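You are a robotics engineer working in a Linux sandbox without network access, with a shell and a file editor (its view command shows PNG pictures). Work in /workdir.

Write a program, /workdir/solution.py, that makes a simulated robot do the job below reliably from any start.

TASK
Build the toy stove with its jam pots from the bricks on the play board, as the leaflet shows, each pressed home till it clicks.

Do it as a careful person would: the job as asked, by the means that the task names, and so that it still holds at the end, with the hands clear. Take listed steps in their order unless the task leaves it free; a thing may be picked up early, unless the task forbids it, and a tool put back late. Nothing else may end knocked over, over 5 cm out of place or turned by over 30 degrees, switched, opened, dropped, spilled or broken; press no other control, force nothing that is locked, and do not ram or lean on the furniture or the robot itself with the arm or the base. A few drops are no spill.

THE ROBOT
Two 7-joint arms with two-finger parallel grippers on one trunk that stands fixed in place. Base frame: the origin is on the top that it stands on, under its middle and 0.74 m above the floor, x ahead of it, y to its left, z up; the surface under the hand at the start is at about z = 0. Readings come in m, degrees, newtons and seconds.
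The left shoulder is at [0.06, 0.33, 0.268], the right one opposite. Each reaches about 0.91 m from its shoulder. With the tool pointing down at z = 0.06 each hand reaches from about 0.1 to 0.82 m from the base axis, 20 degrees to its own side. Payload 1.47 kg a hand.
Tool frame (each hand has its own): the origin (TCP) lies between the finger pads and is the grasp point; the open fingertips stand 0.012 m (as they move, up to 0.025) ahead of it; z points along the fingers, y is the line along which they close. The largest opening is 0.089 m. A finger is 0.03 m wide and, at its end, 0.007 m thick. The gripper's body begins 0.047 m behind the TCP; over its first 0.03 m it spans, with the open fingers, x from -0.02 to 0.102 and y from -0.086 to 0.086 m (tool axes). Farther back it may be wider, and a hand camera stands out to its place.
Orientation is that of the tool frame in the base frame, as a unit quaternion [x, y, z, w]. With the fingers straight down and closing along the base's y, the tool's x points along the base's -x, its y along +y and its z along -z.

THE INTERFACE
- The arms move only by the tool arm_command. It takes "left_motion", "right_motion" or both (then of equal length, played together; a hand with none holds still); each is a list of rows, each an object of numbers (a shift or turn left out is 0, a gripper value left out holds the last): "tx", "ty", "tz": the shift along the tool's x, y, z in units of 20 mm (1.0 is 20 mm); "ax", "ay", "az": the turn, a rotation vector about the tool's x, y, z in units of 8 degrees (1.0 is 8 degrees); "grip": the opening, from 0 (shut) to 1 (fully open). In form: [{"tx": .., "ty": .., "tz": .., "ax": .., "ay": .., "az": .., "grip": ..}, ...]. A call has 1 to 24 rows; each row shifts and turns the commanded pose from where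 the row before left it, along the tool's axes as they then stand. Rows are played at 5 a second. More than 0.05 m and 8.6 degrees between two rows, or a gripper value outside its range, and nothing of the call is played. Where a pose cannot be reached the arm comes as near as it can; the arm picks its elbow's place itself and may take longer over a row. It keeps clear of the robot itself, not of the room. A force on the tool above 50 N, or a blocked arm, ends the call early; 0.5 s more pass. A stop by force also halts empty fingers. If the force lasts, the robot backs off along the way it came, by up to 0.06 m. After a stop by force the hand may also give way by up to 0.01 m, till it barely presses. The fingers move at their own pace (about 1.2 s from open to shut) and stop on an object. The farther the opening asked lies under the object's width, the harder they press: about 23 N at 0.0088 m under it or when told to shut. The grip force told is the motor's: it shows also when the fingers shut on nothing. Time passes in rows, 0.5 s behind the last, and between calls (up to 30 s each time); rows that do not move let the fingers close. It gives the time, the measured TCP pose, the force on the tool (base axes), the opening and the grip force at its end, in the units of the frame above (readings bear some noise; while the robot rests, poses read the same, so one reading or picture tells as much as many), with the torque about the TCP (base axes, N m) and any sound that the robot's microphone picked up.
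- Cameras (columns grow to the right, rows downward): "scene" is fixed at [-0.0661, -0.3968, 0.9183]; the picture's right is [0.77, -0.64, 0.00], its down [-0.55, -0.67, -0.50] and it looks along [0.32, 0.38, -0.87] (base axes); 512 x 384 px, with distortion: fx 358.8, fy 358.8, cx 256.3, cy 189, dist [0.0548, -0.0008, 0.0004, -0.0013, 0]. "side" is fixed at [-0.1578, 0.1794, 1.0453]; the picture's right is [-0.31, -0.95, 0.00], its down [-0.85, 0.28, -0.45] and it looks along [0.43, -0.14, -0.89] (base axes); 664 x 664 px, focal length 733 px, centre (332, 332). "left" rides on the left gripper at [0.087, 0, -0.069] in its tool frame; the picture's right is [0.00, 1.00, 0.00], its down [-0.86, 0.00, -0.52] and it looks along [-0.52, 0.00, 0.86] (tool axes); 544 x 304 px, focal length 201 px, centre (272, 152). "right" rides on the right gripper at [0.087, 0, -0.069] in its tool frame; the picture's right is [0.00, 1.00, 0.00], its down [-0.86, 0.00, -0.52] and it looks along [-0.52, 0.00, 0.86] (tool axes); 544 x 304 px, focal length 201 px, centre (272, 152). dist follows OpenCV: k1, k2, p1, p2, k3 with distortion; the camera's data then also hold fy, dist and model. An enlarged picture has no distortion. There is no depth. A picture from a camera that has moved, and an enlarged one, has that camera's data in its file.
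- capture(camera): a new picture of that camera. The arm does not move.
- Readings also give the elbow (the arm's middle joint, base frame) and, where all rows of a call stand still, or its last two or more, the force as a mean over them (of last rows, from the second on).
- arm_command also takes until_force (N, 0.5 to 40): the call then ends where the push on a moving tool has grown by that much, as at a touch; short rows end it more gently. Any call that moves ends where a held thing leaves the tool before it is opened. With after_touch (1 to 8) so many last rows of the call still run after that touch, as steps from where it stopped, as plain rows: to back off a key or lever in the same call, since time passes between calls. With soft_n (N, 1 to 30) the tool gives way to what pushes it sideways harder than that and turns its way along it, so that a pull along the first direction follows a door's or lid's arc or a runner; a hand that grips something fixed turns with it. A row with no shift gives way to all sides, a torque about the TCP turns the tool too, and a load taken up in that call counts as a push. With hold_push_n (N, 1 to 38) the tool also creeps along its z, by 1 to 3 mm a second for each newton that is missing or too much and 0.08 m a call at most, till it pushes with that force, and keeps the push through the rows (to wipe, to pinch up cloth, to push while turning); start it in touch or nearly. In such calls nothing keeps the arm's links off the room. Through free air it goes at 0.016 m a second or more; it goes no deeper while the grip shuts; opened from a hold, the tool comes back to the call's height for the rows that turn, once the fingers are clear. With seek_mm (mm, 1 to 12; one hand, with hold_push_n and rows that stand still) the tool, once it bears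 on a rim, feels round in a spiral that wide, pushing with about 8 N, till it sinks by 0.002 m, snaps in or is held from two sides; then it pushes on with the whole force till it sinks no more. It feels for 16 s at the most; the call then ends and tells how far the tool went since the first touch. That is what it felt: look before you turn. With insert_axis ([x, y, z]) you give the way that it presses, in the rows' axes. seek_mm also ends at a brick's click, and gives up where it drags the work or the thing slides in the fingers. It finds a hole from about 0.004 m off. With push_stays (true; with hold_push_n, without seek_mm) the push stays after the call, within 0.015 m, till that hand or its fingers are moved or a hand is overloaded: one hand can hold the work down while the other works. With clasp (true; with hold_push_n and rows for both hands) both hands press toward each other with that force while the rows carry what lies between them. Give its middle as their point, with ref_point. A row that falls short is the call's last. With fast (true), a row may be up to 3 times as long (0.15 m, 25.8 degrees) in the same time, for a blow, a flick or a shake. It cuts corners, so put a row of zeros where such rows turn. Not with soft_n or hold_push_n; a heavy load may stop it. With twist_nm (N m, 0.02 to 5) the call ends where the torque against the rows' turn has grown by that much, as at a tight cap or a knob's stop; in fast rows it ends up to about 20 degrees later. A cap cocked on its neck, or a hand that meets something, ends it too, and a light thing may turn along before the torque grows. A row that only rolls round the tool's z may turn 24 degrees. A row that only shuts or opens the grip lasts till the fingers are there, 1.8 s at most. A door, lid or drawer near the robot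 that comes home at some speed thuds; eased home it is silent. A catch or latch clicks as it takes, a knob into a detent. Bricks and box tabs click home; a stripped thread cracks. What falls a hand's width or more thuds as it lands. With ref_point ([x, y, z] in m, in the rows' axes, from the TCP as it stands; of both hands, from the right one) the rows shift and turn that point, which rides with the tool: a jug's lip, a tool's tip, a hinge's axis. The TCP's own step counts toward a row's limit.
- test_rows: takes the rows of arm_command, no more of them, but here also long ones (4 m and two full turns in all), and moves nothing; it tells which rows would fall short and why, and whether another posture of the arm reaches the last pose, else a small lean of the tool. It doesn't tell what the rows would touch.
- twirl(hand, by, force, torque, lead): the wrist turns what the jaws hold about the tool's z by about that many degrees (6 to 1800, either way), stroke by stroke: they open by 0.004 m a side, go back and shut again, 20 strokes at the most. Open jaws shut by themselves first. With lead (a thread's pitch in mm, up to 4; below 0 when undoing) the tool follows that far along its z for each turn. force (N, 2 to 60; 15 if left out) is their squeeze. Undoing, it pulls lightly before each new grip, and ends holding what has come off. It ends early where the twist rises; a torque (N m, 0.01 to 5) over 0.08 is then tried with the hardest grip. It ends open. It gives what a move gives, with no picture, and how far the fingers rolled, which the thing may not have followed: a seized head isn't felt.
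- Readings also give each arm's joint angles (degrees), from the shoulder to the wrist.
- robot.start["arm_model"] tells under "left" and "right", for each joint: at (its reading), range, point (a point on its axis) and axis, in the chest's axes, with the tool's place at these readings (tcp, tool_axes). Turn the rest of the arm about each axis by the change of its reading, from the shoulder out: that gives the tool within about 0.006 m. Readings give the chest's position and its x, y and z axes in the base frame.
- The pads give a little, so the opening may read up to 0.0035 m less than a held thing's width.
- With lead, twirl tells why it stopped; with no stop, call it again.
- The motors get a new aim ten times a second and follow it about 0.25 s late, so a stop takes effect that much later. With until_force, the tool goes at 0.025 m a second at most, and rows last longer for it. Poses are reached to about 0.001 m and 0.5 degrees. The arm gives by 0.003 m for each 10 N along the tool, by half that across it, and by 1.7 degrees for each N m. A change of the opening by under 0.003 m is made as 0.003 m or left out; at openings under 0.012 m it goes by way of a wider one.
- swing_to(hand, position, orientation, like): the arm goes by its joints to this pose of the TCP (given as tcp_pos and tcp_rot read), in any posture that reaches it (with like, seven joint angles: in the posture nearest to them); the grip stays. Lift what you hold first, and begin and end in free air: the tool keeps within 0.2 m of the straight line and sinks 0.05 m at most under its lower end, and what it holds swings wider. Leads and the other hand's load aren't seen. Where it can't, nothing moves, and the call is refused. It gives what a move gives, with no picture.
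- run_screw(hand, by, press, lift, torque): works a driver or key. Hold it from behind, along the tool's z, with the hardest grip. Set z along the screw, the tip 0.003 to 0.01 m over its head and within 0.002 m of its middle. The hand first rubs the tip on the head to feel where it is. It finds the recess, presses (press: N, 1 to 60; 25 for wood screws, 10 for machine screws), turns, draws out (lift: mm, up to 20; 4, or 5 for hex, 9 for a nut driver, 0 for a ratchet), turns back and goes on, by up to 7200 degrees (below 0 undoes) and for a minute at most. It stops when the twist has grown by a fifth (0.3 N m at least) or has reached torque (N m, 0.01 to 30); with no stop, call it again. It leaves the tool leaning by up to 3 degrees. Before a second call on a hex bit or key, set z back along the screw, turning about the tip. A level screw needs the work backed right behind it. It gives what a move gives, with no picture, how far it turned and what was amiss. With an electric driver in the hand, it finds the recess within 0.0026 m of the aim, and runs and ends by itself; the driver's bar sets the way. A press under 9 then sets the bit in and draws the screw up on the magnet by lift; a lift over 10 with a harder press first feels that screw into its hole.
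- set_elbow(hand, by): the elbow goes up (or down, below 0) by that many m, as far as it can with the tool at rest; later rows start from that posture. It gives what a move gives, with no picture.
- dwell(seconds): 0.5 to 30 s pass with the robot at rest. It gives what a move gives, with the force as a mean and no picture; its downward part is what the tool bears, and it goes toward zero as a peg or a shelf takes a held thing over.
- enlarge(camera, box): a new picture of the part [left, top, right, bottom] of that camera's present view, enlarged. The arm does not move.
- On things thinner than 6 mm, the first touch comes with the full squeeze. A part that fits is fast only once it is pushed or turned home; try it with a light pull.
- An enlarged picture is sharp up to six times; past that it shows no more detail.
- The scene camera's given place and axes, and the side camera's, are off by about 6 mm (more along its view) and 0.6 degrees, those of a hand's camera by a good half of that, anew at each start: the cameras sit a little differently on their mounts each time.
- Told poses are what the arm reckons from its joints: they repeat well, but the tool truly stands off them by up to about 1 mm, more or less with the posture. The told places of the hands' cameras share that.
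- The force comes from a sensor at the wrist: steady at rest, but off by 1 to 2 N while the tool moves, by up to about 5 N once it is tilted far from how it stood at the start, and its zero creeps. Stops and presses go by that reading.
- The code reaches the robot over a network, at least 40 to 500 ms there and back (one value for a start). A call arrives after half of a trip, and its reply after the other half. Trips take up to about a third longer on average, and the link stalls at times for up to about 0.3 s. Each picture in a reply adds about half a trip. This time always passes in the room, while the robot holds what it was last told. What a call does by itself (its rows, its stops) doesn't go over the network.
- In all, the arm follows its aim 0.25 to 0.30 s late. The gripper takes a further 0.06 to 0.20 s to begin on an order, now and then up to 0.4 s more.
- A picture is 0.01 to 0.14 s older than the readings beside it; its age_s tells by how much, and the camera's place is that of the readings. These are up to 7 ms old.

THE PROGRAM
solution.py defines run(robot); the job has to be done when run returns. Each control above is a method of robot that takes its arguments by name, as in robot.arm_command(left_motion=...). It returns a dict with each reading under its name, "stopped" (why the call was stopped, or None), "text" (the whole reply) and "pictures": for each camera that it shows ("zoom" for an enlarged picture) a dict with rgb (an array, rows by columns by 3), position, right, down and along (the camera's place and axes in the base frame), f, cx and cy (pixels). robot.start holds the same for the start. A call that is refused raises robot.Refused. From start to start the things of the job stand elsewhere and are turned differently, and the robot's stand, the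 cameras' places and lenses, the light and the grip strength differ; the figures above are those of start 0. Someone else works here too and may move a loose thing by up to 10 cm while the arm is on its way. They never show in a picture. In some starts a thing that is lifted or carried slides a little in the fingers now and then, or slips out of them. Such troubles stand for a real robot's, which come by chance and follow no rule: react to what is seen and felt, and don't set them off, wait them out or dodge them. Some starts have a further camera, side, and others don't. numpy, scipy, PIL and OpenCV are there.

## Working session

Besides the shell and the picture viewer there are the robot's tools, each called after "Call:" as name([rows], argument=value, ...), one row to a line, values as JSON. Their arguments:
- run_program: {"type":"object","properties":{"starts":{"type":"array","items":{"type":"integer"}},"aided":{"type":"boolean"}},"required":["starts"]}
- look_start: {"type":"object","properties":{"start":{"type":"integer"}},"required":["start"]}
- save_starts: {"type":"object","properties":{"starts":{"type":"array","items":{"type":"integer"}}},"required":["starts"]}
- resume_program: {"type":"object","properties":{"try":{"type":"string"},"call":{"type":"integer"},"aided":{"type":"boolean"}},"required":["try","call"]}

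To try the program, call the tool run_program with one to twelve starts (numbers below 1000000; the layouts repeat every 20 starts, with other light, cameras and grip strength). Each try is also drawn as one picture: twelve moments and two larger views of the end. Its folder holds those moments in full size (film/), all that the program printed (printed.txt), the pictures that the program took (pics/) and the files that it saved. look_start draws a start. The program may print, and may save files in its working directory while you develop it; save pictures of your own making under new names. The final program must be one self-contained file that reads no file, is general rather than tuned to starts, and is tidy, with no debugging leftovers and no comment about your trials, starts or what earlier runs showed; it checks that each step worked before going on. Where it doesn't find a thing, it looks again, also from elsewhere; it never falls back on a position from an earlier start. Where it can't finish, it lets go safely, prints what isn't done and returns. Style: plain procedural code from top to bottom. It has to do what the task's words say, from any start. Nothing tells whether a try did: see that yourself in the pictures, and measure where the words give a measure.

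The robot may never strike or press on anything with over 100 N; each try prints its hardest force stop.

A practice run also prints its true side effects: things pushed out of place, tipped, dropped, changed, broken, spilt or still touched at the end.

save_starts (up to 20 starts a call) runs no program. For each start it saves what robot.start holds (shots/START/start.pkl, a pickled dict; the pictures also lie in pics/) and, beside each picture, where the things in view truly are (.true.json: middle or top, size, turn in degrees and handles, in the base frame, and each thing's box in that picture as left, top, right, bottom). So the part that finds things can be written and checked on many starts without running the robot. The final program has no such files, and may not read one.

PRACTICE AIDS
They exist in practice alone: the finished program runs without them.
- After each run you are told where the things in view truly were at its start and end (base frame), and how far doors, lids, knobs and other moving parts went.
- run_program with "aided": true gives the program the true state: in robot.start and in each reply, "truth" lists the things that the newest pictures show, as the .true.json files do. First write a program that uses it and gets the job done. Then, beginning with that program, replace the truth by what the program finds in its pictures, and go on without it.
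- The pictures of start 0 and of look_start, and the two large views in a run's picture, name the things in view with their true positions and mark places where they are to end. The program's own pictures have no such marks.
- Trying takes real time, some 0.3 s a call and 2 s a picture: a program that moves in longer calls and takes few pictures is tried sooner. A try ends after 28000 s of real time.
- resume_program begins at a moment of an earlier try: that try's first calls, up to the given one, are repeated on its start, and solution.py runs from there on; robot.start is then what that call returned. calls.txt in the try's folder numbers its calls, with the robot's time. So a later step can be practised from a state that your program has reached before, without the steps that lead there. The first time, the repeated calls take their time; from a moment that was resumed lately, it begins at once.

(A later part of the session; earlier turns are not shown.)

```bash
cd /workdir && cat src/g_plan.py
```

```text
# ---------------------------------------------------------------- choosing how to hold a brick
# A hold is a shape, its pose H in the tool's axes and its width between the fingers.

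GIVE = 0.003
MARGIN = 0.004
WIDEST = 0.075
TURN_COST = 30
SHOVE = 0.035
APPROACH = 0.06


def by_cost(options):
    """The (cost, option) pairs that are possible at all, the cheapest first."""
    return sorted((pair for pair in options if pair[0] < np.inf), key=lambda pair: pair[0])


def cheapest(options, surcharge):
    """The option of least cost, from (cost, option) pairs and a further cost that is slow to work out."""
    least, best = np.inf, None
    for cost, option in by_cost(options):
        if cost >= least:
            break
        cost += surcharge(option)
        if cost < least:
            least, best = cost, option
    return best and dict(best, cost=least)


def shortfall(gap, least, ample):
    """A cost that grows as a gap shrinks below what is ample."""
    return np.inf if gap < least else 3 * max((ample - gap) / (ample - least), 0) ** 2


def closing_frames(shape, up, step):
    """Axes, within the brick's, whose z is the side that lies up and whose y is a line to close along."""
    is_round = SHAPES[shape][3]
    if np.abs(up).argmax() == 2:
        frame, step = spin("x", 0 if up[2] > 0 else 180), step if is_round else 90
    else:
        frame, step = spin("z", heading(up) if is_round else 90 * round(heading(up) / 90)) @ spin("y", 90), 90
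    return [frame @ spin("z", yaw) for yaw in range(0, 360, step)]


def holds_on(shape, frames, pitches, offsets):
    """Holds that bite well enough, each with its cost. The tool is pitched about the closing line and offset
    across it, and the fingertips end a little above the brick's underside or above studs there."""
    for frame in frames:
        points = apply(inverse(frame), surface_points(shape))
        low, high = points.min(0), points.max(0)
        middle, width = (low + high) / 2, high[1] - low[1]
        faces = points[points[:, 1] < low[1] + 0.0002], points[points[:, 1] > high[1] - 0.0002]
        lifts = [lift + max(high[2] - low[2] - 0.032, 0) for lift in (0.0013, 0.0045, 0.008, 0.0105)]
        for pitch, offset, lift in product(pitches if width < WIDEST else (), offsets, lifts):
            height = low[2] + lift + FINGER_HALF * abs(np.sin(np.radians(pitch)))
            tips = pose((middle[0] + offset, middle[1], height)) @ spin("y", 180 + pitch)
            x, _, z = zip(*[apply(inverse(tips), face).T for face in faces])
            bite = min(np.minimum(-z[k], FINGER_HALF - np.abs(x[k])).max() for k in (0, 1))
            if bite > 0.003:
                H = inverse(frame @ tips @ pose((0, 0, -tip_reach(width - GIVE))))
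                cost = 0.02 / min(bite, 0.011) + abs(pitch) / 12 + 50 * abs(offset) + 0.002 / (lift + 0.003)
                yield cost, {"shape": shape, "H": H, "width": width}


def boxes_round(hold):
    return gripper_boxes(hold["width"] - GIVE, hold["width"] + 2 * MARGIN)


def seat_obstacles(job, step, skip=()):
    """Points that the gripper could meet at a step's seat, in the seat's axes."""
    seat = job["plate"] @ seat_of(step)
    points = apply(inverse(seat), obstacle_points(job, seat[:3, 3], skip))
    under = (np.abs(points[:, :2]) < half_size(step[1])[:2]).all(1) & (points[:, 2] < STUD_H + 0.0005)
    return points[(points[:, 2] > 0.0005) & ~under]


def seat_holds(job, step, skip):
    """The better holds with which a step's brick can be pressed home, each with its cost, the best first."""
    shape, points, holds = step[1], seat_obstacles(job, step, skip), []
    if (np.abs(points - (0, 0, SHAPES[shape][2] / 2)) < half_size(shape) - 0.001).all(1).any():
        return []
    for frame in closing_frames(shape, (0, 0, 1), 15):
        holds += by_cost((cost + shortfall(gap_to_points(inverse(hold["H"]), boxes_round(hold), points), 0.0018, 0.004), hold)
                         for cost, hold in holds_on(shape, [frame], (0, -10, 10), np.arange(-3, 4) * 0.0025))[:8]
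    seat, eye = job["plate"] @ seat_of(step), job["mount"]["left"][:3, 3]
    holds = by_cost((cost + 2.5 * share_hidden(job, shape, seat, apply(seat @ inverse(hold["H"]), eye)), hold)
                    for cost, hold in holds)
    return [(cost, hold) for cost, hold in holds if cost < holds[0][0] + 3]


def effort(job, hand, tool, spare=0):
    """What it costs this hand to work at a pose, with the other one parked."""
    wrist, other = tool[:3, 3] - WRIST * tool[:3, 2], other_hand(hand)
    apart = min(norm(point[:2] - job["parking"][other][:2, 3]) for point in (tool[:3, 3], wrist))
    cost = shortfall(apart, 0.2, 0.3) + shortfall(norm(wrist[:2] - job["shoulder"][other]), 0.19, 0.25)
    return cost + strain(job, hand, tool, spare) + 0.1 * (hand != job["busy"])


def crowding(job, hand, tool, hold, obstacles):
    """What it costs to open or shut the fingers round a brick at a pose."""
    for tried_hand, tried in job["tried"]:
        if tried_hand == hand and norm(tried[:3, 3] - tool[:3, 3]) < 0.02 and norm(turn_of(inverse(tried) @ tool)) < 0.3:
            return np.inf
    boxes = boxes_round(hold)
    if gap_to_floor(job, tool, boxes) < 0.0006 or lowest_of(tool, boxes[1:]) < BOARD + 0.004:
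        return np.inf
    cost = shortfall(gap_to_tall_things(job, tool, boxes), 0.003, 0.025)
    return cost if cost == np.inf else cost + shortfall(gap_to_points(tool, boxes, obstacles), 0.0015, 0.008)


def best_pick(job, options):
    obstacles = {}

    def surcharge(plan):
        brick = plan["brick"]
        if id(brick) not in obstacles:
            obstacles[id(brick)] = obstacle_points(job, brick["T"][:3, 3], [brick])
        cost = crowding(job, plan["hand"], plan["tool"], plan["hold"], obstacles[id(brick)])
        if cost < np.inf and norm(brick["T"][:2, 3] - job["plate"][:2, 3]) < 0.12:
            eye = (plan["tool"] @ pose((0, 0, -APPROACH)) @ job["mount"][plan["hand"]])[:3, 3]
            cost += 12 * max(share_hidden(job, brick["shape"], brick["T"], eye) - 0.1, 0)
        return cost

    return cheapest(options, surcharge)


def direct_plan(job, step, bricks, holds):
    """The best way to take one of these bricks so that the same hand can press it home; None if there is none."""
    options, seat = [], job["plate"] @ seat_of(step)
    for (cost, hold), hand in product(holds, HANDS):
        placing = inverse(hold["H"])
        cost += effort(job, hand, seat @ placing, SPARE)
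        for brick, turn in product(bricks if cost < np.inf else (), range(0, 360, symmetry(step[1]))):
            if tilt_of(brick["T"]) < 30:
                tool = brick["T"] @ spin("z", turn) @ placing
                plan = {"hand": hand, "brick": brick, "tool": tool, "placing": placing, "seating cost": cost,
                        "hold": dict(hold, H=inverse(tool) @ brick["T"])}
                options.append((cost + effort(job, hand, tool), plan))
    return best_pick(job, options)


def turns_needed(shape, up):
    """How many quarter turns, each with a new grip, set a brick upright that lies with this side up."""
    if abs(up[2]) > 0.7:
        return 0 if up[2] > 0 else 2
    return 1 if 2 * np.abs(np.cross(up, (0, 0, 1))) @ half_size(shape) < WIDEST else 2


def ways_to_rest(hold):
    """The tool's poses, each with its cost, that stand a held brick on a floor at the origin."""
    shape, H = hold["shape"], hold["H"]
    across = np.cross(H[1, :3], (0, 0, 1))
    sides = [across / (norm(across) + 1e-9)] if SHAPES[shape][3] else list(np.eye(3)[:2])
    for side, sign in product(sides + [np.array([0, 0, 1])], (1, -1)):
        up = sign * H[:3, :3] @ side
        if up[2] < -0.48 and abs(up[1]) < 0.3:
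            tool = downward((0, 0, 0), 0)
            axis = np.cross(tool[:3, :3] @ up, (0, 0, 1))
            tool = pose(turn=axis * np.arccos(min(-up[2], 1)) / (norm(axis) + 1e-12)) @ tool
            middle = middle_of(shape, tool @ H)
            tool = pose((-middle[0], -middle[1], -apply(tool @ H, surface_points(shape))[:, 2].min())) @ tool
            boxes = boxes_round(hold)
            drop = max(0.001 - lowest_of(tool, boxes[:1]), 0.0105 - lowest_of(tool, boxes[1:]), 0)
            if drop < 0.0045:
                yield TURN_COST * turns_needed(shape, sign * side) + 600 * drop, pose((0, 0, drop)) @ tool


def side_up(brick):
    """The direction, in a brick's axes, that lies nearest to the vertical."""
    up = brick["T"][2, :3]
    if np.abs(up).argmax() == 2:
        return 0, 0, np.sign(up[2])
    step = 5 if SHAPES[brick["shape"]][3] else 90
    return tuple(np.round(spin("z", step * round(heading(up) / step))[:3, 0], 3))


@lru_cache
def relay_holds(shape, up):
    """The holds on a brick that lies with this side up. Their cost includes that of the turns still needed after."""
    reach, pitches = max(half_size(shape).max(), 0.016), (0, -12, 12, -24, 24, -35, 35, -45, 45, -55, 55)
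    holds = holds_on(shape, closing_frames(shape, up, 30), pitches, np.linspace(-reach, reach, 9))
    if turns_needed(shape, up) == 0:
        return by_cost(holds)
    return by_cost((cost + min([np.inf] + [rest for rest, _ in ways_to_rest(hold)]), hold) for cost, hold in holds)


def relay_plan(job, bricks, must_turn=False):
    """The best way to take one of these bricks only to set it down, upright or nearer to that, in the open."""
    options = []
    for brick, hand in product(bricks, HANDS):
        limit = TURN_COST * turns_needed(brick["shape"], side_up(brick)) if must_turn else np.inf
        for cost, hold in relay_holds(brick["shape"], side_up(brick)):
            if cost < limit:
                tool = brick["T"] @ inverse(hold["H"])
                options.append((cost + effort(job, hand, tool),
                                {"hand": hand, "brick": brick, "tool": tool, "placing": None, "hold": dict(hold)}))
    return best_pick(job, options)


def free_spots(job, shape):
    """Places on even, bare ground with room for a brick and the fingers, the nearest to the model first."""
    taken = footprints(job) | (job["room"] < 0.05) | (job["slant of bare"] > 1.5)
    taken |= cv2.morphologyEx(np.uint8(job["floor"] > 0), cv2.MORPH_GRADIENT, disc(1)) > 0
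    clear = ndimage.distance_transform_edt(~taken) * CELL > norm(half_size(shape)[:2]) + 0.02
    spots = CELLS[::8, ::8][clear[::8, ::8]]
    return spots[np.argsort(norm(spots - job["plate"][:2, 3] - (0.1, 0)))][:60]


def resting_plan(job, hand, hold, step, holds):
    """Where to set a held brick down: upright if may be, and so that it can be taken again for its next turn
    or, with one of these holds, for the step."""
    options = []
    for (cost, tool), spot, yaw in product(ways_to_rest(hold), free_spots(job, hold["shape"]), range(0, 360, 30)):
        tool = pose((*spot, cell_value(job["floor"], spot))) @ spin("z", yaw) @ tool
        cost += effort(job, hand, tool, SPARE) + 4 * norm(spot - job["plate"][:2, 3] - (0.1, 0))
        options.append((cost, {"tool": tool}))

    def surcharge(option):
        tool = option["tool"]
        brick = {"shape": hold["shape"], "T": tool @ hold["H"]}
        cost = crowding(job, hand, tool, hold, obstacle_points(job, tool[:3, 3]))
        if cost == np.inf or not holds:
            return cost
        onward = direct_plan(job, step, [brick], holds[:8]) if tilt_of(brick["T"]) < 30 else relay_plan(job, [brick], True)
        return cost + (10 if onward is None else 0)

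    return cheapest(by_cost(options)[:150], surcharge)


def shove_plan(job, brick):
    """The best way to shove a brick that can't be taken to a freer place with the shut fingertips."""
    own, boxes, options = apply(brick["T"], surface_points(brick["shape"])), gripper_boxes(0, 0), []
    middle, obstacles = own.mean(0), obstacle_points(job, brick["T"][:3, 3], [brick])
    solids = [(T, half - 0.002, False) for T, half, _ in (body_solid(*part) for part in all_parts(job, [brick]))]
    heights = np.linspace(own[:, 2].min() + 0.002, own[:, 2].max() - 0.004, 4) - middle[2]
    tools = [(abs(pitch) / 15 + 80 * (abs(aside) + height),
              downward((0, aside, height), yaw) @ spin("y", pitch) @ pose((0, 0, -tip_reach(0))))
             for yaw, pitch, aside, height in product(range(0, 360, 30), (0, -15, 15), np.arange(-2, 3) * 0.008, heights)]
    for way in range(0, 360, 30):
        axes = pose(middle, turn_of(job["plate"])) @ spin("z", way)
        ahead = SHOVE * axes[:3, 0]
        if not any(in_boxes(own + share * ahead, solids).any() for share in (0.3, 0.6, 1)):
            free = min(norm(obstacles - middle - ahead).min(initial=0.05), cell_value(job["room"], middle + ahead))
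            options += [(cost - 80 * free, {"tool": axes @ tool, "ahead": ahead}) for cost, tool in tools]

    def blocked(tool):
        return gap_to_floor(job, tool, boxes) < 0.001 or gap_to_points(tool, boxes, obstacles[::2]) < 0.002

    def surcharge(plan):
        tool, ahead = plan["tool"], plan["ahead"]
        if gap_to_points(above(tool, 0.002), boxes[:1], own) > 0 or blocked(tool):
            return np.inf
        while gap_to_points(tool, boxes, own) < 0.003:
            tool = pose(-0.1 * ahead) @ tool
        plan["way"] = way = [above(tool, 0.04), tool, pose(ahead) @ tool]
        if any(blocked(tool) for tool in subdivide(way, 0.008)[::-1]):
            return np.inf
        cost, plan["hand"] = min((max(effort(job, hand, tool) for tool in way), hand) for hand in HANDS)
        return cost + shortfall(min(gap_to_tall_things(job, tool, boxes) for tool in way), 0.003, 0.02)

    return cheapest(options, surcharge)
```

```bash
cd /workdir && cat src/y_run.py; cat src/z_dev.py
```

```text
# ---------------------------------------------------------------- the job


def new_job(robot):
    start = robot.start
    job = {"robot": robot, "read": start, "model": [("base plate", np.eye(4))], "loose": [], "tones": {}, "held": {},
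           "plate": spin("z", -90), "centre": np.array([0.28, 0.0]), "board": np.zeros(CELLS.shape[:2], bool),
           "slant of seen": np.full(CELLS.shape[:2], np.inf), "slant of bare": np.full(CELLS.shape[:2], np.inf),
           "shoulder height": start["chest position"][2], "shoulder": {}, "roll sense": {}, "mount": {}, "lens": {}, "correction": {}, "parking": {},
           "cleared": np.zeros(CELLS.shape[:2], bool), "clicks": 0, "given up": 0, "busy": None, "tried": [], "last seen": None}
    for hand in HANDS:
        arm, view = start["arm_model"][hand], make_view(start["pictures"][hand])
        job["shoulder"][hand] = np.add(arm["point"][0], start["chest position"])[:2]
        job["roll sense"][hand] = -np.sign(np.dot(arm["axis"][6], arm["tool_axes"][2]))
        job["mount"][hand] = inverse(tool_pose(job, hand)) @ view["T"]
        job["lens"][hand] = {key: view[key] for key in ("f", "centre", "size")}
        job["correction"][hand] = np.eye(4)
    update_room(job)
    return job


def stand_aside(job, hand):
    side = HANDS[hand]
    goal = parking_pose(job, hand, side * (PARKED + max(side * job["centre"][1], 0)))
    return arrived(job, hand, goal) or sweep(job, hand, goal)


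def look_behind(job, hand):
    """A thing that stands at this side hides the ground on its near side from the lookouts: look from there, too."""
    side, lens = HANDS[hand], pose((-job["mount"][hand][0, 3], 0, 0))
    options = []
    for x, yaw in product((0, 0.02, 0.04), range(0, 106, 15)):
        tool = downward((*job["centre"] + (x - 0.085, 0.42 * side), LOOKOUT), side * yaw) @ lens
        options.append((strain(job, hand, tool, 0.005) + 100 * x + abs(yaw - 90) / 60, tool))
    if cell_value(job["room"], job["centre"] + (0, 0.5 * side)) < 0.03:
        if any(sweep(job, hand, tool) for _, tool in by_cost(options)[:3]):
            glance(job, hand)


def get_ready(job):
    """With each hand in turn: find the base plate, calibrate the camera on it, and look over that side."""
    for hand, side in HANDS.items():
        for shift, yaw in ((0.03, 90), (-0.08, 0), (0.15, 90), (0.03, 0), (-0.2, 90)):
            stand_aside(job, other_hand(hand))
            place = np.array([0.29, job["centre"][1] + side * shift, LOOKOUT])
            sweep(job, hand, downward(pushed_out(job, hand, place), side * yaw), OPENING)
            if spot_plate(job, hand):
                job["centre"] = job["plate"][:2, 3]
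                stand_aside(job, other_hand(hand))
                if calibrate(job, hand):
                    break
        else:
            return False
        for distance in (0.03, 0.25, 0.5):
            place = np.array([0.31, job["centre"][1] + side * distance, LOOKOUT])
            if sweep(job, hand, downward(pushed_out(job, hand, place), side * 90)):
                glance(job, hand)
        look_behind(job, hand)
        job["busy"] = hand
    for hand, side in HANDS.items():
        job["parking"][hand] = in_the_open(job, hand, parking_pose(job, hand, job["centre"][1] + side * PARKED))
    return True


def bricks_for(job, step):
    return [brick for brick in job["loose"] if kind_of(brick) == step[:2]]


def in_the_way(job, step, bricks):
    """The other loose bricks that lie close to these or to the step's seat."""
    places = [brick["T"][:2, 3] for brick in bricks] + [(job["plate"] @ seat_of(step))[:2, 3]]
    return [brick for brick in job["loose"] if kind_of(brick) != step[:2] and norm(places - brick["T"][:2, 3]).min() < 0.08]


def choose_plan(job, step, holds, first):
    """Take a brick straight to its seat; failing that move it to a better place, or move what hinders it."""
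    bricks = bricks_for(job, step)
    plan = direct_plan(job, step, bricks, holds)
    if holds and (plan is None or (first and plan["cost"] > 7.5)):
        relay = relay_plan(job, bricks)
        if plan is None or (relay and relay["cost"] + plan["seating cost"] - 2 < plan["cost"]):
            plan = relay
    return plan or relay_plan(job, in_the_way(job, step, bricks))


def build_step(job, step):
    job["tried"] = []
    for attempt in range(14):
        if len(missing(job)) > job["given up"]:
            job["cleared"][:] = False
            hunt(job, lambda: len(missing(job)) <= job["given up"])
        if not bricks_for(job, step):
            job["cleared"][:] = False
            job["loose"] = [brick for brick in job["loose"] if brick["shape"] != step[1]]
            if not hunt(job, lambda: bricks_for(job, step)):
                return False
        job["given up"] = len(missing(job))
        holds = seat_holds(job, step, bricks_for(job, step))
        plan = choose_plan(job, step, holds, attempt == 0)
        if plan is None:
            log(job, "no plan")  #D
            job["tried"], seat = [], job["plate"] @ seat_of(step)
            shove(job, min(bricks_for(job, step) if holds else job["loose"], key=lambda brick: norm((brick["T"] - seat)[:3, 3])))
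            continue
        hand = plan["hand"]
        log(job, "plan", hand, "direct" if plan["placing"] is not None else "RELAY", plan["brick"]["colour"], "cost %.2f" % plan["cost"], "tool", fmt(plan["tool"]), "H", fmt(plan["hold"]["H"]))  #D
        if not pick_up(job, plan):
            if norm((plan["brick"]["T"] - job["plate"] @ seat_of(step))[:3, 3]) < 0.006 and press_home(job, hand, step):
                return True
            continue
        if plan["placing"] is not None and fit_on(job, hand, step, plan["placing"]):
            return True
        if hand in job["held"]:
            put_down(job, hand, step, holds)
        if hand in job["held"]:
            log(job, "LOST")  #D
            job["last seen"] = tool_pose(job, hand)[:3, 3]
            del job["held"][hand]
            move(job, hand, [raised(tool_pose(job, hand), 0.15)])
    return False


def build(job):
    if not get_ready(job):
        print("The base plate was not found.")
        return
    hunt(job, lambda: not missing(job))
    job["given up"] = len(missing(job))
    log(job, "MISSING", missing(job), len(job["loose"]))  #D
    pickle.dump({k: v for k, v in job.items() if k != "robot"}, open("job.pkl", "wb"))  #D
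    for step in STEPS:
        log(job, "STEP", len(job["model"]), step)  #D
        pickle.dump({k: v for k, v in job.items() if k != "robot"}, open("job%02d.pkl" % len(job["model"]), "wb"))  #D
        if not build_step(job, step):
            return
        job["model"].append((step[1], seat_of(step)))
        make_fast(job)


def run(robot):
    job = new_job(robot)
    try:
        build(job)
    except robot.Refused as refusal:
        print("The robot refused a call:", refusal)
    for hand in list(job["held"]):
        put_down(job, hand, STEPS[len(job["model"]) - 1], ())
    for hand in HANDS:
        park(job, hand)
    for colour, shape in kinds_left(job):
        print("Not built in:", colour, shape)


import re, pickle, time, os  #D
np.set_printoptions(suppress=True, linewidth=200)  #D
def fmt(T): return '%s %s' % (np.round(T[:3, 3] * 1000, 1), np.round(Rotation.from_matrix(T[:3, :3]).as_euler('xyz', degrees=True), 1))  #D
def log(job, *a):  #D
    with open('log.txt', 'a') as f: print('%6.1f' % job['read']['t'], *a, file=f)  #D
def trace(job, h, n, options):  #D
    r = job['read']; std = ('t:', 'left_', 'right_', 'chest')  #D
    extra = [l[:130] for l in r['text'].split('\n') if not l.startswith(std) and 'joints allow' not in l]  #D
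    y, lean = yaw_and_lean(tool_pose(job, h))  #D
    log(job, '    >', h[0], n, options or '', np.round(np.array(r[h + '_tcp_pos']) * 1000, 1), 'yaw %.1f lean %.1f' % (y, np.degrees(norm(lean))), 'F', r[h + '_contact_force'], 'w %.1f %.0f' % (r[h + '_gripper_width'] * 1000, r[h + '_grasp_force']), np.round(r[h + '_joint angles']).astype(int), *extra)  #D
def keep(job, view):  #D
    job['pictures'] = job.get('pictures', 0) + 1  #D
    os.makedirs('views', exist_ok=True)  #D
    data = {k: view[k] for k in ('T', 'told', 'f', 'centre', 'fingers', 'hand')}; data['rgb'] = np.uint8(view['rgb'])  #D
    data['job'] = {k: job[k] for k in ('plate', 'model', 'loose', 'tones', 'shoulder', 'correction', 'read') if k in job}  #D
    pickle.dump(data, open('views/%03d.pkl' % job['pictures'], 'wb'))  #D
    log(job, '    picture', job['pictures'], view['hand'], 'zoom %.1f' % (view['f'] / 201))  #D
_run = run  #D
def run(robot):  #D
    import traceback  #D
    try: _run(robot)  #D
    except Exception: open('log.txt', 'a').write(traceback.format_exc()); print('CRASH')  #D
DEV_DROPS = []  #D
_rng, _dropped, _reach_seat = np.random.default_rng(5), [], reach_seat  #D
def reach_seat(job, hand, step, placing):  #D
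    n = STEPS.index(step) + 1  #D
    if _dropped.count(n) < DEV_DROPS.count(n):  #D
        hold = job["held"][hand]  #D
        goal = seating_pose(job["plate"] @ seat_of(step), hold, placing)  #D
        for _ in range(5):  #D
            way = _rng.uniform(0, 6.28); far = _rng.uniform(0, 0.05); lean = _rng.uniform(0, 0.5); a = _rng.uniform(0, 6.28)  #D
            at = np.array([goal[0, 3] + far * np.cos(way), goal[1, 3] + far * np.sin(way), model_top(job) + _rng.uniform(0.055, 0.1)])  #D
            at = pose(at, (lean * np.cos(a), lean * np.sin(a), 0)) @ pose(turn=turn_of(goal))  #D
            if strain(job, hand, at) < 3 and travel(job, hand, at, load=hold):  #D
                _dropped.append(n); log(job, "DROP at", fmt(at))  #D
                set_width(job, hand, hold["width"] + 0.02); command(job, hand, [{}] * 3); set_width(job, hand, 0)  #D
                return False  #D
    return _reach_seat(job, hand, step, placing)  #D
DEV_MISS = {}  #D
_missed, _press_on = [], press_on  #D
def press_on(job, hand, step, placing, seat):  #D
    n = STEPS.index(step) + 1  #D
    if n in DEV_MISS and n not in _missed:  #D
        _missed.append(n); way = _rng.uniform(0, 6.28); d = DEV_MISS[n] * 0.001 * np.array([np.cos(way), np.sin(way), 0])  #D
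        if d @ away_from_neighbours(job, step) < 0: d = -d  #D
        seat = seat @ pose(d); log(job, "MISS by", np.round(d * 1000, 1))  #D
    return _press_on(job, hand, step, placing, seat)  #D
```

```bash
cd /workdir && cat src/h_hand.py
```

```text
# ---------------------------------------------------------------- taking bricks and pressing them home

ON_TOP = 0.0036
HOVER = 0.008


def holding(job, hand, hold):
    return -0.006 < width_of(job, hand) - hold["width"] < 0.003


def feel_to(job, hand, poses):
    """Move gently; false if the tool meets something on the way."""
    return move(job, hand, poses, 0.0045, until_force=6)


def back_out(job, hand, distance=0.05):
    move(job, hand, [tool_pose(job, hand) @ pose((0, 0, -distance))])


def pick_up(job, plan):
    """Go over a brick, look at it once more, take it and lift it."""
    hand, brick, hold = plan["hand"], plan["brick"], plan["hold"]
    take_turn(job, hand)
    hover = plan["tool"] @ pose((0, 0, -APPROACH))
    if not travel(job, hand, hover, hold["width"] + 2 * MARGIN, beyond=[plan["tool"]]):
        job["tried"].append((hand, plan["tool"]))
        return False
    seen = look_again(job, hand, brick)
    if seen is None or kind_of(seen) != kind_of(brick):
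        job["tried"].append((hand, plan["tool"]))
        return False
    change = inverse(brick["T"]) @ seen["T"]
    log(job, "  again", fmt(change))  #D
    if brick["shape"] == "small round brick":
        change = change @ spin("z", -heading(change[:3, 0]))
    if norm(change[:3, 3]) > 0.004 or norm(turn_of(change)) > np.radians(8):
        return False
    T = brick["T"] @ change
    tool = T @ inverse(hold["H"])
    move(job, hand, [tool @ pose((0, 0, -0.04))])
    feel_to(job, hand, [tool])
    if norm(tool_pose(job, hand)[:3, 3] - tool[:3, 3]) < 0.002:
        hold["H"] = inverse(tool_pose(job, hand)) @ T
        set_width(job, hand, 0)
        if holding(job, hand, hold):
            job["held"][hand] = dict(hold, colour=seen["colour"], light=seen["light"])
            if not over_plate(job, T[:2, 3]) or comes_away(job, hand):
                forget(job, seen)
                move(job, hand, [raised(tool_pose(job, hand), tool[2, 3] + 0.03)])
                return True
            del job["held"][hand]
        set_width(job, hand, min(max(width_of(job, hand), hold["width"]) + 2 * MARGIN, OPENING))
    move(job, hand, [tool @ pose((0, 0, -APPROACH))])
    still = look_again(job, hand, seen)
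    if still and norm(still["T"][:3, 3] - T[:3, 3]) < 0.003:
        job["tried"].append((hand, tool))
    return False


def measure_hold(job, hand, view=None):
    """Find how the brick sits between the fingers, where it may have slid or turned."""
    hold, tool = job["held"][hand], tool_pose(job, hand)
    shape, parts = hold["shape"], alone(hold["shape"])
    view = view or look(job, hand, middle_of(shape, tool @ hold["H"]), 0.03 + 2 * half_size(shape).max())
    pads = pose((0, 0, tip_reach(hold["width"]) - 0.005))

    def fit(guesses, reach):
        T = search(view, parts, [tool @ H for H in guesses], reach, view["fingers"])[0][1]
        return refine([view], parts, T, view["fingers"], (T, (0.002, 0.002, 0.002, 0.05, 0.05, 0.1)))

    T, quality = fit([hold["H"]], 0.002)
    if quality < 0.6 or norm((inverse(tool) @ T)[:3, 3] - hold["H"][:3, 3]) > 0.0015:
        yaws = (-12, 0, 12) if shape.startswith("round") else (0,)
        slid = [pose((0, 0, down)) @ pads @ spin("y", pitch) @ inverse(pads) @ hold["H"] @ spin("z", yaw)
                for down in (-0.004, 0, 0.004, 0.008) for pitch in range(-30, 31, 6) for yaw in yaws]
        T, quality = max((T, quality), fit(slid, 0.012), key=lambda result: result[1])
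    log(job, "  hold", fmt(inverse(hold["H"]) @ inverse(tool) @ T), "q %.2f" % quality, "H", fmt(inverse(tool) @ T))  #D
    if quality > 0.45:
        hold["H"] = inverse(tool) @ T
    return quality > 0.45


def seating_pose(seat, hold, placing):
    """The tool's pose, turned about as planned, that has the held brick on its seat."""
    turn = heading((placing @ hold["H"])[:3, 0])
    if symmetry(hold["shape"]) >= 90:
        turn -= wrap(turn, symmetry(hold["shape"]))
    return seat @ spin("z", turn) @ inverse(hold["H"])


def away_from_neighbours(job, step):
    """The direction, in the seat's axes, that leads off the bricks which stand close beside it."""
    points, half = seat_obstacles(job, step), half_size(step[1])[:2]
    points = points[(points[:, 2] > STUD_H + 0.001) & (np.abs(points[:, :2]) < half + 0.002).all(1), :2]
    way = -(np.sign(points) * (np.abs(points) > half)).sum(0)
    way = np.sign(way) * (np.abs(way) > 0.5 * np.abs(way).max())
    return np.array([*way, 0])


def outward(job, hand, distance):
    """A level shift away from the hand's shoulder: the way in which the arm bends when it pushes down."""
    offset = wrist_offset(job, hand, tool_pose(job, hand))
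    return pose((*(offset * distance / norm(offset)), 0))


def bear_down(job, hand, force, **options):
    command(job, hand, [{}] * 5, hold_push_n=force, insert_axis=[float(v) for v in -tool_pose(job, hand)[2, :3]], **options)


def push_down(job, hand, home, forces, studs=0):
    """Go down till the tool touches, then push with one force after another till a brick has clicked, giving way
    sideways, and ease off again. home is the tool's height with the brick home. A held brick that stays on top of
    its studs, of which there are so many, feels round for them."""
    def height():
        return tool_pose(job, hand)[2, 3] - home

    clicks, load = job["clicks"], 0
    touched = not move(job, hand, [above(tool_pose(job, hand), -height() - 0.0025)], 0.0013, until_force=4)
    for force in forces:
        if touched and (job["clicks"] <= clicks or load < 16) and height() > -0.0025:
            load = force
            bear_down(job, hand, load, soft_n=1.5)
            if studs and job["clicks"] <= clicks and (0.002 if load > 2.8 * studs else 0.0033) < height() < 0.006:
                studs = 0
                bear_down(job, hand, load, seek_mm=3)
            if height() > ON_TOP:
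                break
    while load > 9:
        load = max(load - 9, 9)
        bear_down(job, hand, load, soft_n=1.5)
    if load:
        move(job, hand, [above(outward(job, hand, 0.0022) @ tool_pose(job, hand), 0.0026)])


def comes_away(job, hand):
    """Lift the held brick off the model. If the model isn't seen to stay behind, go back down."""
    tool = tool_pose(job, hand)
    move(job, hand, [above(tool, 0.012)])
    view = look(job, hand, job["plate"][:3, 3] + (0, 0, 0.02), 0.16)
    plate = fit_plate(job, view, job["plate"], 0.008, heights=(0, 0.006, 0.012), blockers=held_solids(job, hand))
    if plate is not None and plate[2, 3] < BOARD + 0.0025:
        return True
    feel_to(job, hand, [tool])
    return False


def reach_seat(job, hand, step, placing):
    """Carry the brick to a place over its seat, from where the model is seen as it stands now."""
    hold = job["held"][hand]
    height = max(model_top(job) + 0.02 - BOARD - seat_of(step)[2, 3], 0.035)
    for _ in range(3):
        before = job["plate"]
        goal = seating_pose(before @ seat_of(step), hold, placing)
        if strain(job, hand, goal) == np.inf or not travel(job, hand, above(goal, height), load=hold, beyond=[goal]):
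            return False
        if not (holding(job, hand, hold) and measure_hold(job, hand) and find_plate(job, hand)):
            return False
        if norm((above(seating_pose(job["plate"] @ seat_of(step), hold, placing), height) - tool_pose(job, hand))[:3, 3]) < 0.02:
            tool = seating_pose(np.eye(4), hold, placing)
            return gap_to_points(tool, boxes_round(hold), seat_obstacles(job, step)) > 0.0008 and tool[2, 2] < -0.9
    return False


def aim_at_seat(job, hand, step, placing, trusting):
    """Lower the held brick to just over its studs and see both in one view: gives the seat's pose, or None.
    If trusting, the last sight of the model will do where this view shows too little of it."""
    hold, seat = job["held"][hand], seat_of(step)
    goal = seating_pose(job["plate"] @ seat @ pose(0.002 * away_from_neighbours(job, step) + (0, 0, HOVER)), hold, placing)
    move(job, hand, [above(goal, max(tool_pose(job, hand)[2, 3] - goal[2, 3] - 0.004, 0))])
    if not feel_to(job, hand, [goal]) or not holding(job, hand, hold):
        return None
    view = look(job, hand, (job["plate"] @ seat)[:3, 3], 0.11)
    measure_hold(job, hand, view)
    plate = fit_plate(job, view, job["plate"], 0.005, blockers=held_solids(job, hand))
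    if plate is None:
        return job["plate"] @ seat if trusting else None
    return plate @ seat


def has_clicked(job):
    """Whether the brick that is now being built in has clicked, and nothing has come loose."""
    return job["clicks"] >= len(job["model"])


def on_its_studs(job, hand, step):
    """Whether the held brick has gone onto its studs, where they are now."""
    view = look(job, hand, (job["plate"] @ seat_of(step))[:3, 3], 0.11)
    measure_hold(job, hand, view)
    plate = fit_plate(job, view, job["plate"], 0.006, blockers=held_solids(job, hand))
    if plate is not None:
        job["plate"] = level_pose(plate, BOARD)
    off = inverse(job["plate"] @ seat_of(step)) @ tool_pose(job, hand) @ job["held"][hand]["H"]
    log(job, "  sits", fmt(off))  #D
    return off[2, 3] < ON_TOP and norm(off[:2, 3]) < 0.004 and tilt_of(off) < 8


def press_on(job, hand, step, placing, seat):
    """Press the held brick onto its studs. True once it is on them, whether or not it has clicked."""
    hold = job["held"][hand]
    goal = outward(job, hand, -0.00025) @ seating_pose(seat, hold, placing)
    log(job, "  hover", fmt(inverse(seat) @ tool_pose(job, hand) @ hold["H"]))  #D
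    if norm((goal - tool_pose(job, hand))[:2, 3]) > 0.005 or tool_pose(job, hand)[2, 3] < goal[2, 3] + 0.004:
        return False
    for height in (0.0054, 0.0068, 0.0054):
        move(job, hand, [above(goal, height)])
        if norm((goal - tool_pose(job, hand))[:2, 3]) < 0.00055:
            break
    log(job, "  before", fmt(inverse(goal @ hold["H"]) @ tool_pose(job, hand) @ hold["H"]))  #D
    push_down(job, hand, goal[2, 3], (13, 18, 22, 26), len(stud_places(step[1])))
    log(job, "  after", has_clicked(job), fmt(inverse(goal @ hold["H"]) @ tool_pose(job, hand) @ hold["H"]))  #D
    return has_clicked(job) or (holding(job, hand, hold) and (on_its_studs(job, hand, step) or not comes_away(job, hand)))


def let_go(job, hand):
    hold = job["held"].pop(hand)
    set_width(job, hand, hold["width"] + 2 * MARGIN)
    return hold


def viewpoints(job, hand, shape, T):
    """Poses over a brick at the model from which the hand's camera sees it, the best first."""
    place, options = pushed_out(job, hand, np.array([*T[:2, 3], model_top(job) + 0.06])), []
    for yaw in range(0, 360, 30):
        tool = downward(place, yaw)
        options.append((effort(job, hand, tool) + 10 * share_hidden(job, shape, T, (tool @ job["mount"][hand])[:3, 3]), tool))
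    return [tool for _, tool in by_cost(options)]


def stands_proud(job, hand, step):
    """By how much a step's brick stands above its seat; None if it isn't there."""
    shape, seat = step[1], seat_of(step)
    view = look(job, hand, middle_of(shape, job["plate"] @ seat), 0.12)
    plate = fit_plate(job, view, job["plate"], 0.006, blockers=solids_of(shape, job["plate"] @ seat))
    if plate is None:
        return None
    job["plate"] = level_pose(plate, BOARD)
    blockers = view["fingers"] + [body_solid(part, plate @ P) for part, P in job["model"]]
    T = search(view, alone(shape), [above(plate @ seat, lift) for lift in (0, 0.002)], 0.001, blockers)[0][1]
    T, quality = refine([view], alone(shape), T, blockers, (plate @ seat, (0.00005, 0.00005, 0.004, 0.03, 0.03, 0.01)))
    log(job, "  proud", fmt(inverse(plate @ seat) @ T), "q %.2f" % quality)  #D
    foot = half_size(shape) * [(1, 1, 0), (1, -1, 0), (-1, 1, 0), (-1, -1, 0)]
    if quality < 0.5 or share_hidden(job, shape, job["plate"] @ seat, view["T"][:3, 3]) > 0.5:
        return None
    return apply(inverse(plate @ seat) @ T, foot)[:, 2].max()


def pressing_pose(job, hand, step):
    """Where the shut fingertips bear on the middle of a step's brick, as nearly as its neighbours let them."""
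    seat, obstacles, options = job["plate"] @ seat_of(step), seat_obstacles(job, step), []
    top = SHAPES[step[1]][2] + STUD_H
    obstacles = obstacles[(np.abs(obstacles) > (*half_size(step[1])[:2] + PLAY, top + PLAY)).any(1)]
    for yaw, offset in product(range(0, 360, 15), (0, -0.004, 0.004, -0.008, 0.008)):
        tool = downward((0, 0, top + tip_reach(0)), yaw) @ pose((offset, 0, 0))
        turn = norm(turn_of(inverse(tool_pose(job, hand)) @ seat @ tool))
        options.append((effort(job, hand, seat @ tool) + turn + 200 * abs(offset), {"tool": tool}))
    best = cheapest(options, lambda option: shortfall(
        gap_to_points(above(option["tool"], -0.001), gripper_boxes(0, 0), obstacles), 0.001, 0.004))
    return best and seat @ best["tool"]


def press_with_tips(job, hand, step):
    """Press a brick that sits on its studs with the shut fingertips."""
    tool = pressing_pose(job, hand, step)
    if tool is not None and travel(job, hand, above(tool, 0.03), 0.04):
        set_width(job, hand, 0)
        if feel_to(job, hand, [above(tool, 0.006)]):
            push_down(job, hand, tool[2, 3], (16, 22, 27, 32, 38))
        move(job, hand, [above(tool, 0.04)])
        set_width(job, hand, 0.05)


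def inspect(job, hand, step):
    """By how much a step's brick stands above its seat, seen from here or from a better place; None if it isn't there."""
    proud = stands_proud(job, hand, step)
    for tool in viewpoints(job, hand, step[1], job["plate"] @ seat_of(step))[:3]:
        if proud is None and travel(job, hand, tool, 0.07) and find_plate(job, hand):
            proud = stands_proud(job, hand, step)
    return proud


def press_home(job, hand, step):
    """See that the brick on a step's seat is home, and press it till it is. If it isn't, it counts as loose."""
    proud = inspect(job, hand, step)
    for _ in range(3):
        if proud is not None and (proud > 0.0012 or not has_clicked(job)):
            press_with_tips(job, hand, step)
            proud = inspect(job, hand, step)
    if has_clicked(job) if proud is None else proud < 0.0012:
        return True
    look_again(job, hand, {"colour": step[0], "shape": step[1], "T": above(job["plate"] @ seat_of(step), proud or STUD_H)})
    return False


def make_fast(job):
    """If a brick of the model was heard to come loose, press on one after another till it clicks again."""
    built, hand = STEPS[:len(job["model"]) - 1], job["busy"]
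    for step in reversed(built):
        if job["clicks"] < len(built) and pressing_pose(job, hand, step) is not None and find_plate(job, hand):
            log(job, "MAKE FAST", step)  #D
            press_with_tips(job, hand, step)
    job["clicks"] = len(built)


def fit_on(job, hand, step, placing):
    """Build the held brick in."""
    for attempt in range(4):
        if not reach_seat(job, hand, step, placing):
            break
        seat = aim_at_seat(job, hand, step, placing, attempt > 0)
        if seat is not None and press_on(job, hand, step, placing, seat):
            let_go(job, hand)
            move(job, hand, [above(tool_pose(job, hand), 0.05)])
            return press_home(job, hand, step)
    return False


def set_down(job, hand, tool):
    """Go toward this pose till the held brick touches, let go of it and see how it lies."""
    feel_to(job, hand, [tool])
    T = tool_pose(job, hand) @ job["held"][hand]["H"]
    hold = let_go(job, hand)
    back_out(job, hand, 0.06)
    look_again(job, hand, dict(hold, T=T))


def put_down(job, hand, step, holds):
    """Set the held brick down on a free spot: on one that suits the step, or else where the hand parks."""
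    hold = job["held"][hand]
    move(job, hand, [raised(tool_pose(job, hand), 0.13)])
    for _ in range(6):
        if not holding(job, hand, hold):
            return
        measure_hold(job, hand)
        plan = resting_plan(job, hand, hold, step, holds if step[:2] == kind_of(hold) else ())
        if plan is None:
            break
        job["tried"].append((hand, plan["tool"]))
        if travel(job, hand, above(plan["tool"], 0.025), load=hold, beyond=[plan["tool"]]) and holding(job, hand, hold):
            job["tried"].pop()
            before = hold["H"]
            measure_hold(job, hand)
            return set_down(job, hand, plan["tool"] @ before @ inverse(hold["H"]))
    travel(job, hand, job["parking"][hand], load=hold)
    set_down(job, hand, above(tool_pose(job, hand), -tool_pose(job, hand)[2, 3]))


def shove(job, brick):
    """Shove a brick that can't be taken, if that can be done. Either way it is then looked for anew."""
    plan = shove_plan(job, brick)
    log(job, "SHOVE", kind_of(brick), plan and (plan["hand"], np.round(plan["ahead"], 3), fmt(plan["way"][1]), plan["cost"]))  #D
    if plan is not None:
        hand, way = plan["hand"], plan["way"]
        take_turn(job, hand)
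        if travel(job, hand, way[0], 0.03, beyond=way[1:]):
            set_width(job, hand, 0)
            feel_to(job, hand, way[1:])
            move(job, hand, [above(tool_pose(job, hand), 0.06)])
            set_width(job, hand, OPENING)
    job["last seen"] = brick["T"][:3, 3]
    forget(job, brick)
```

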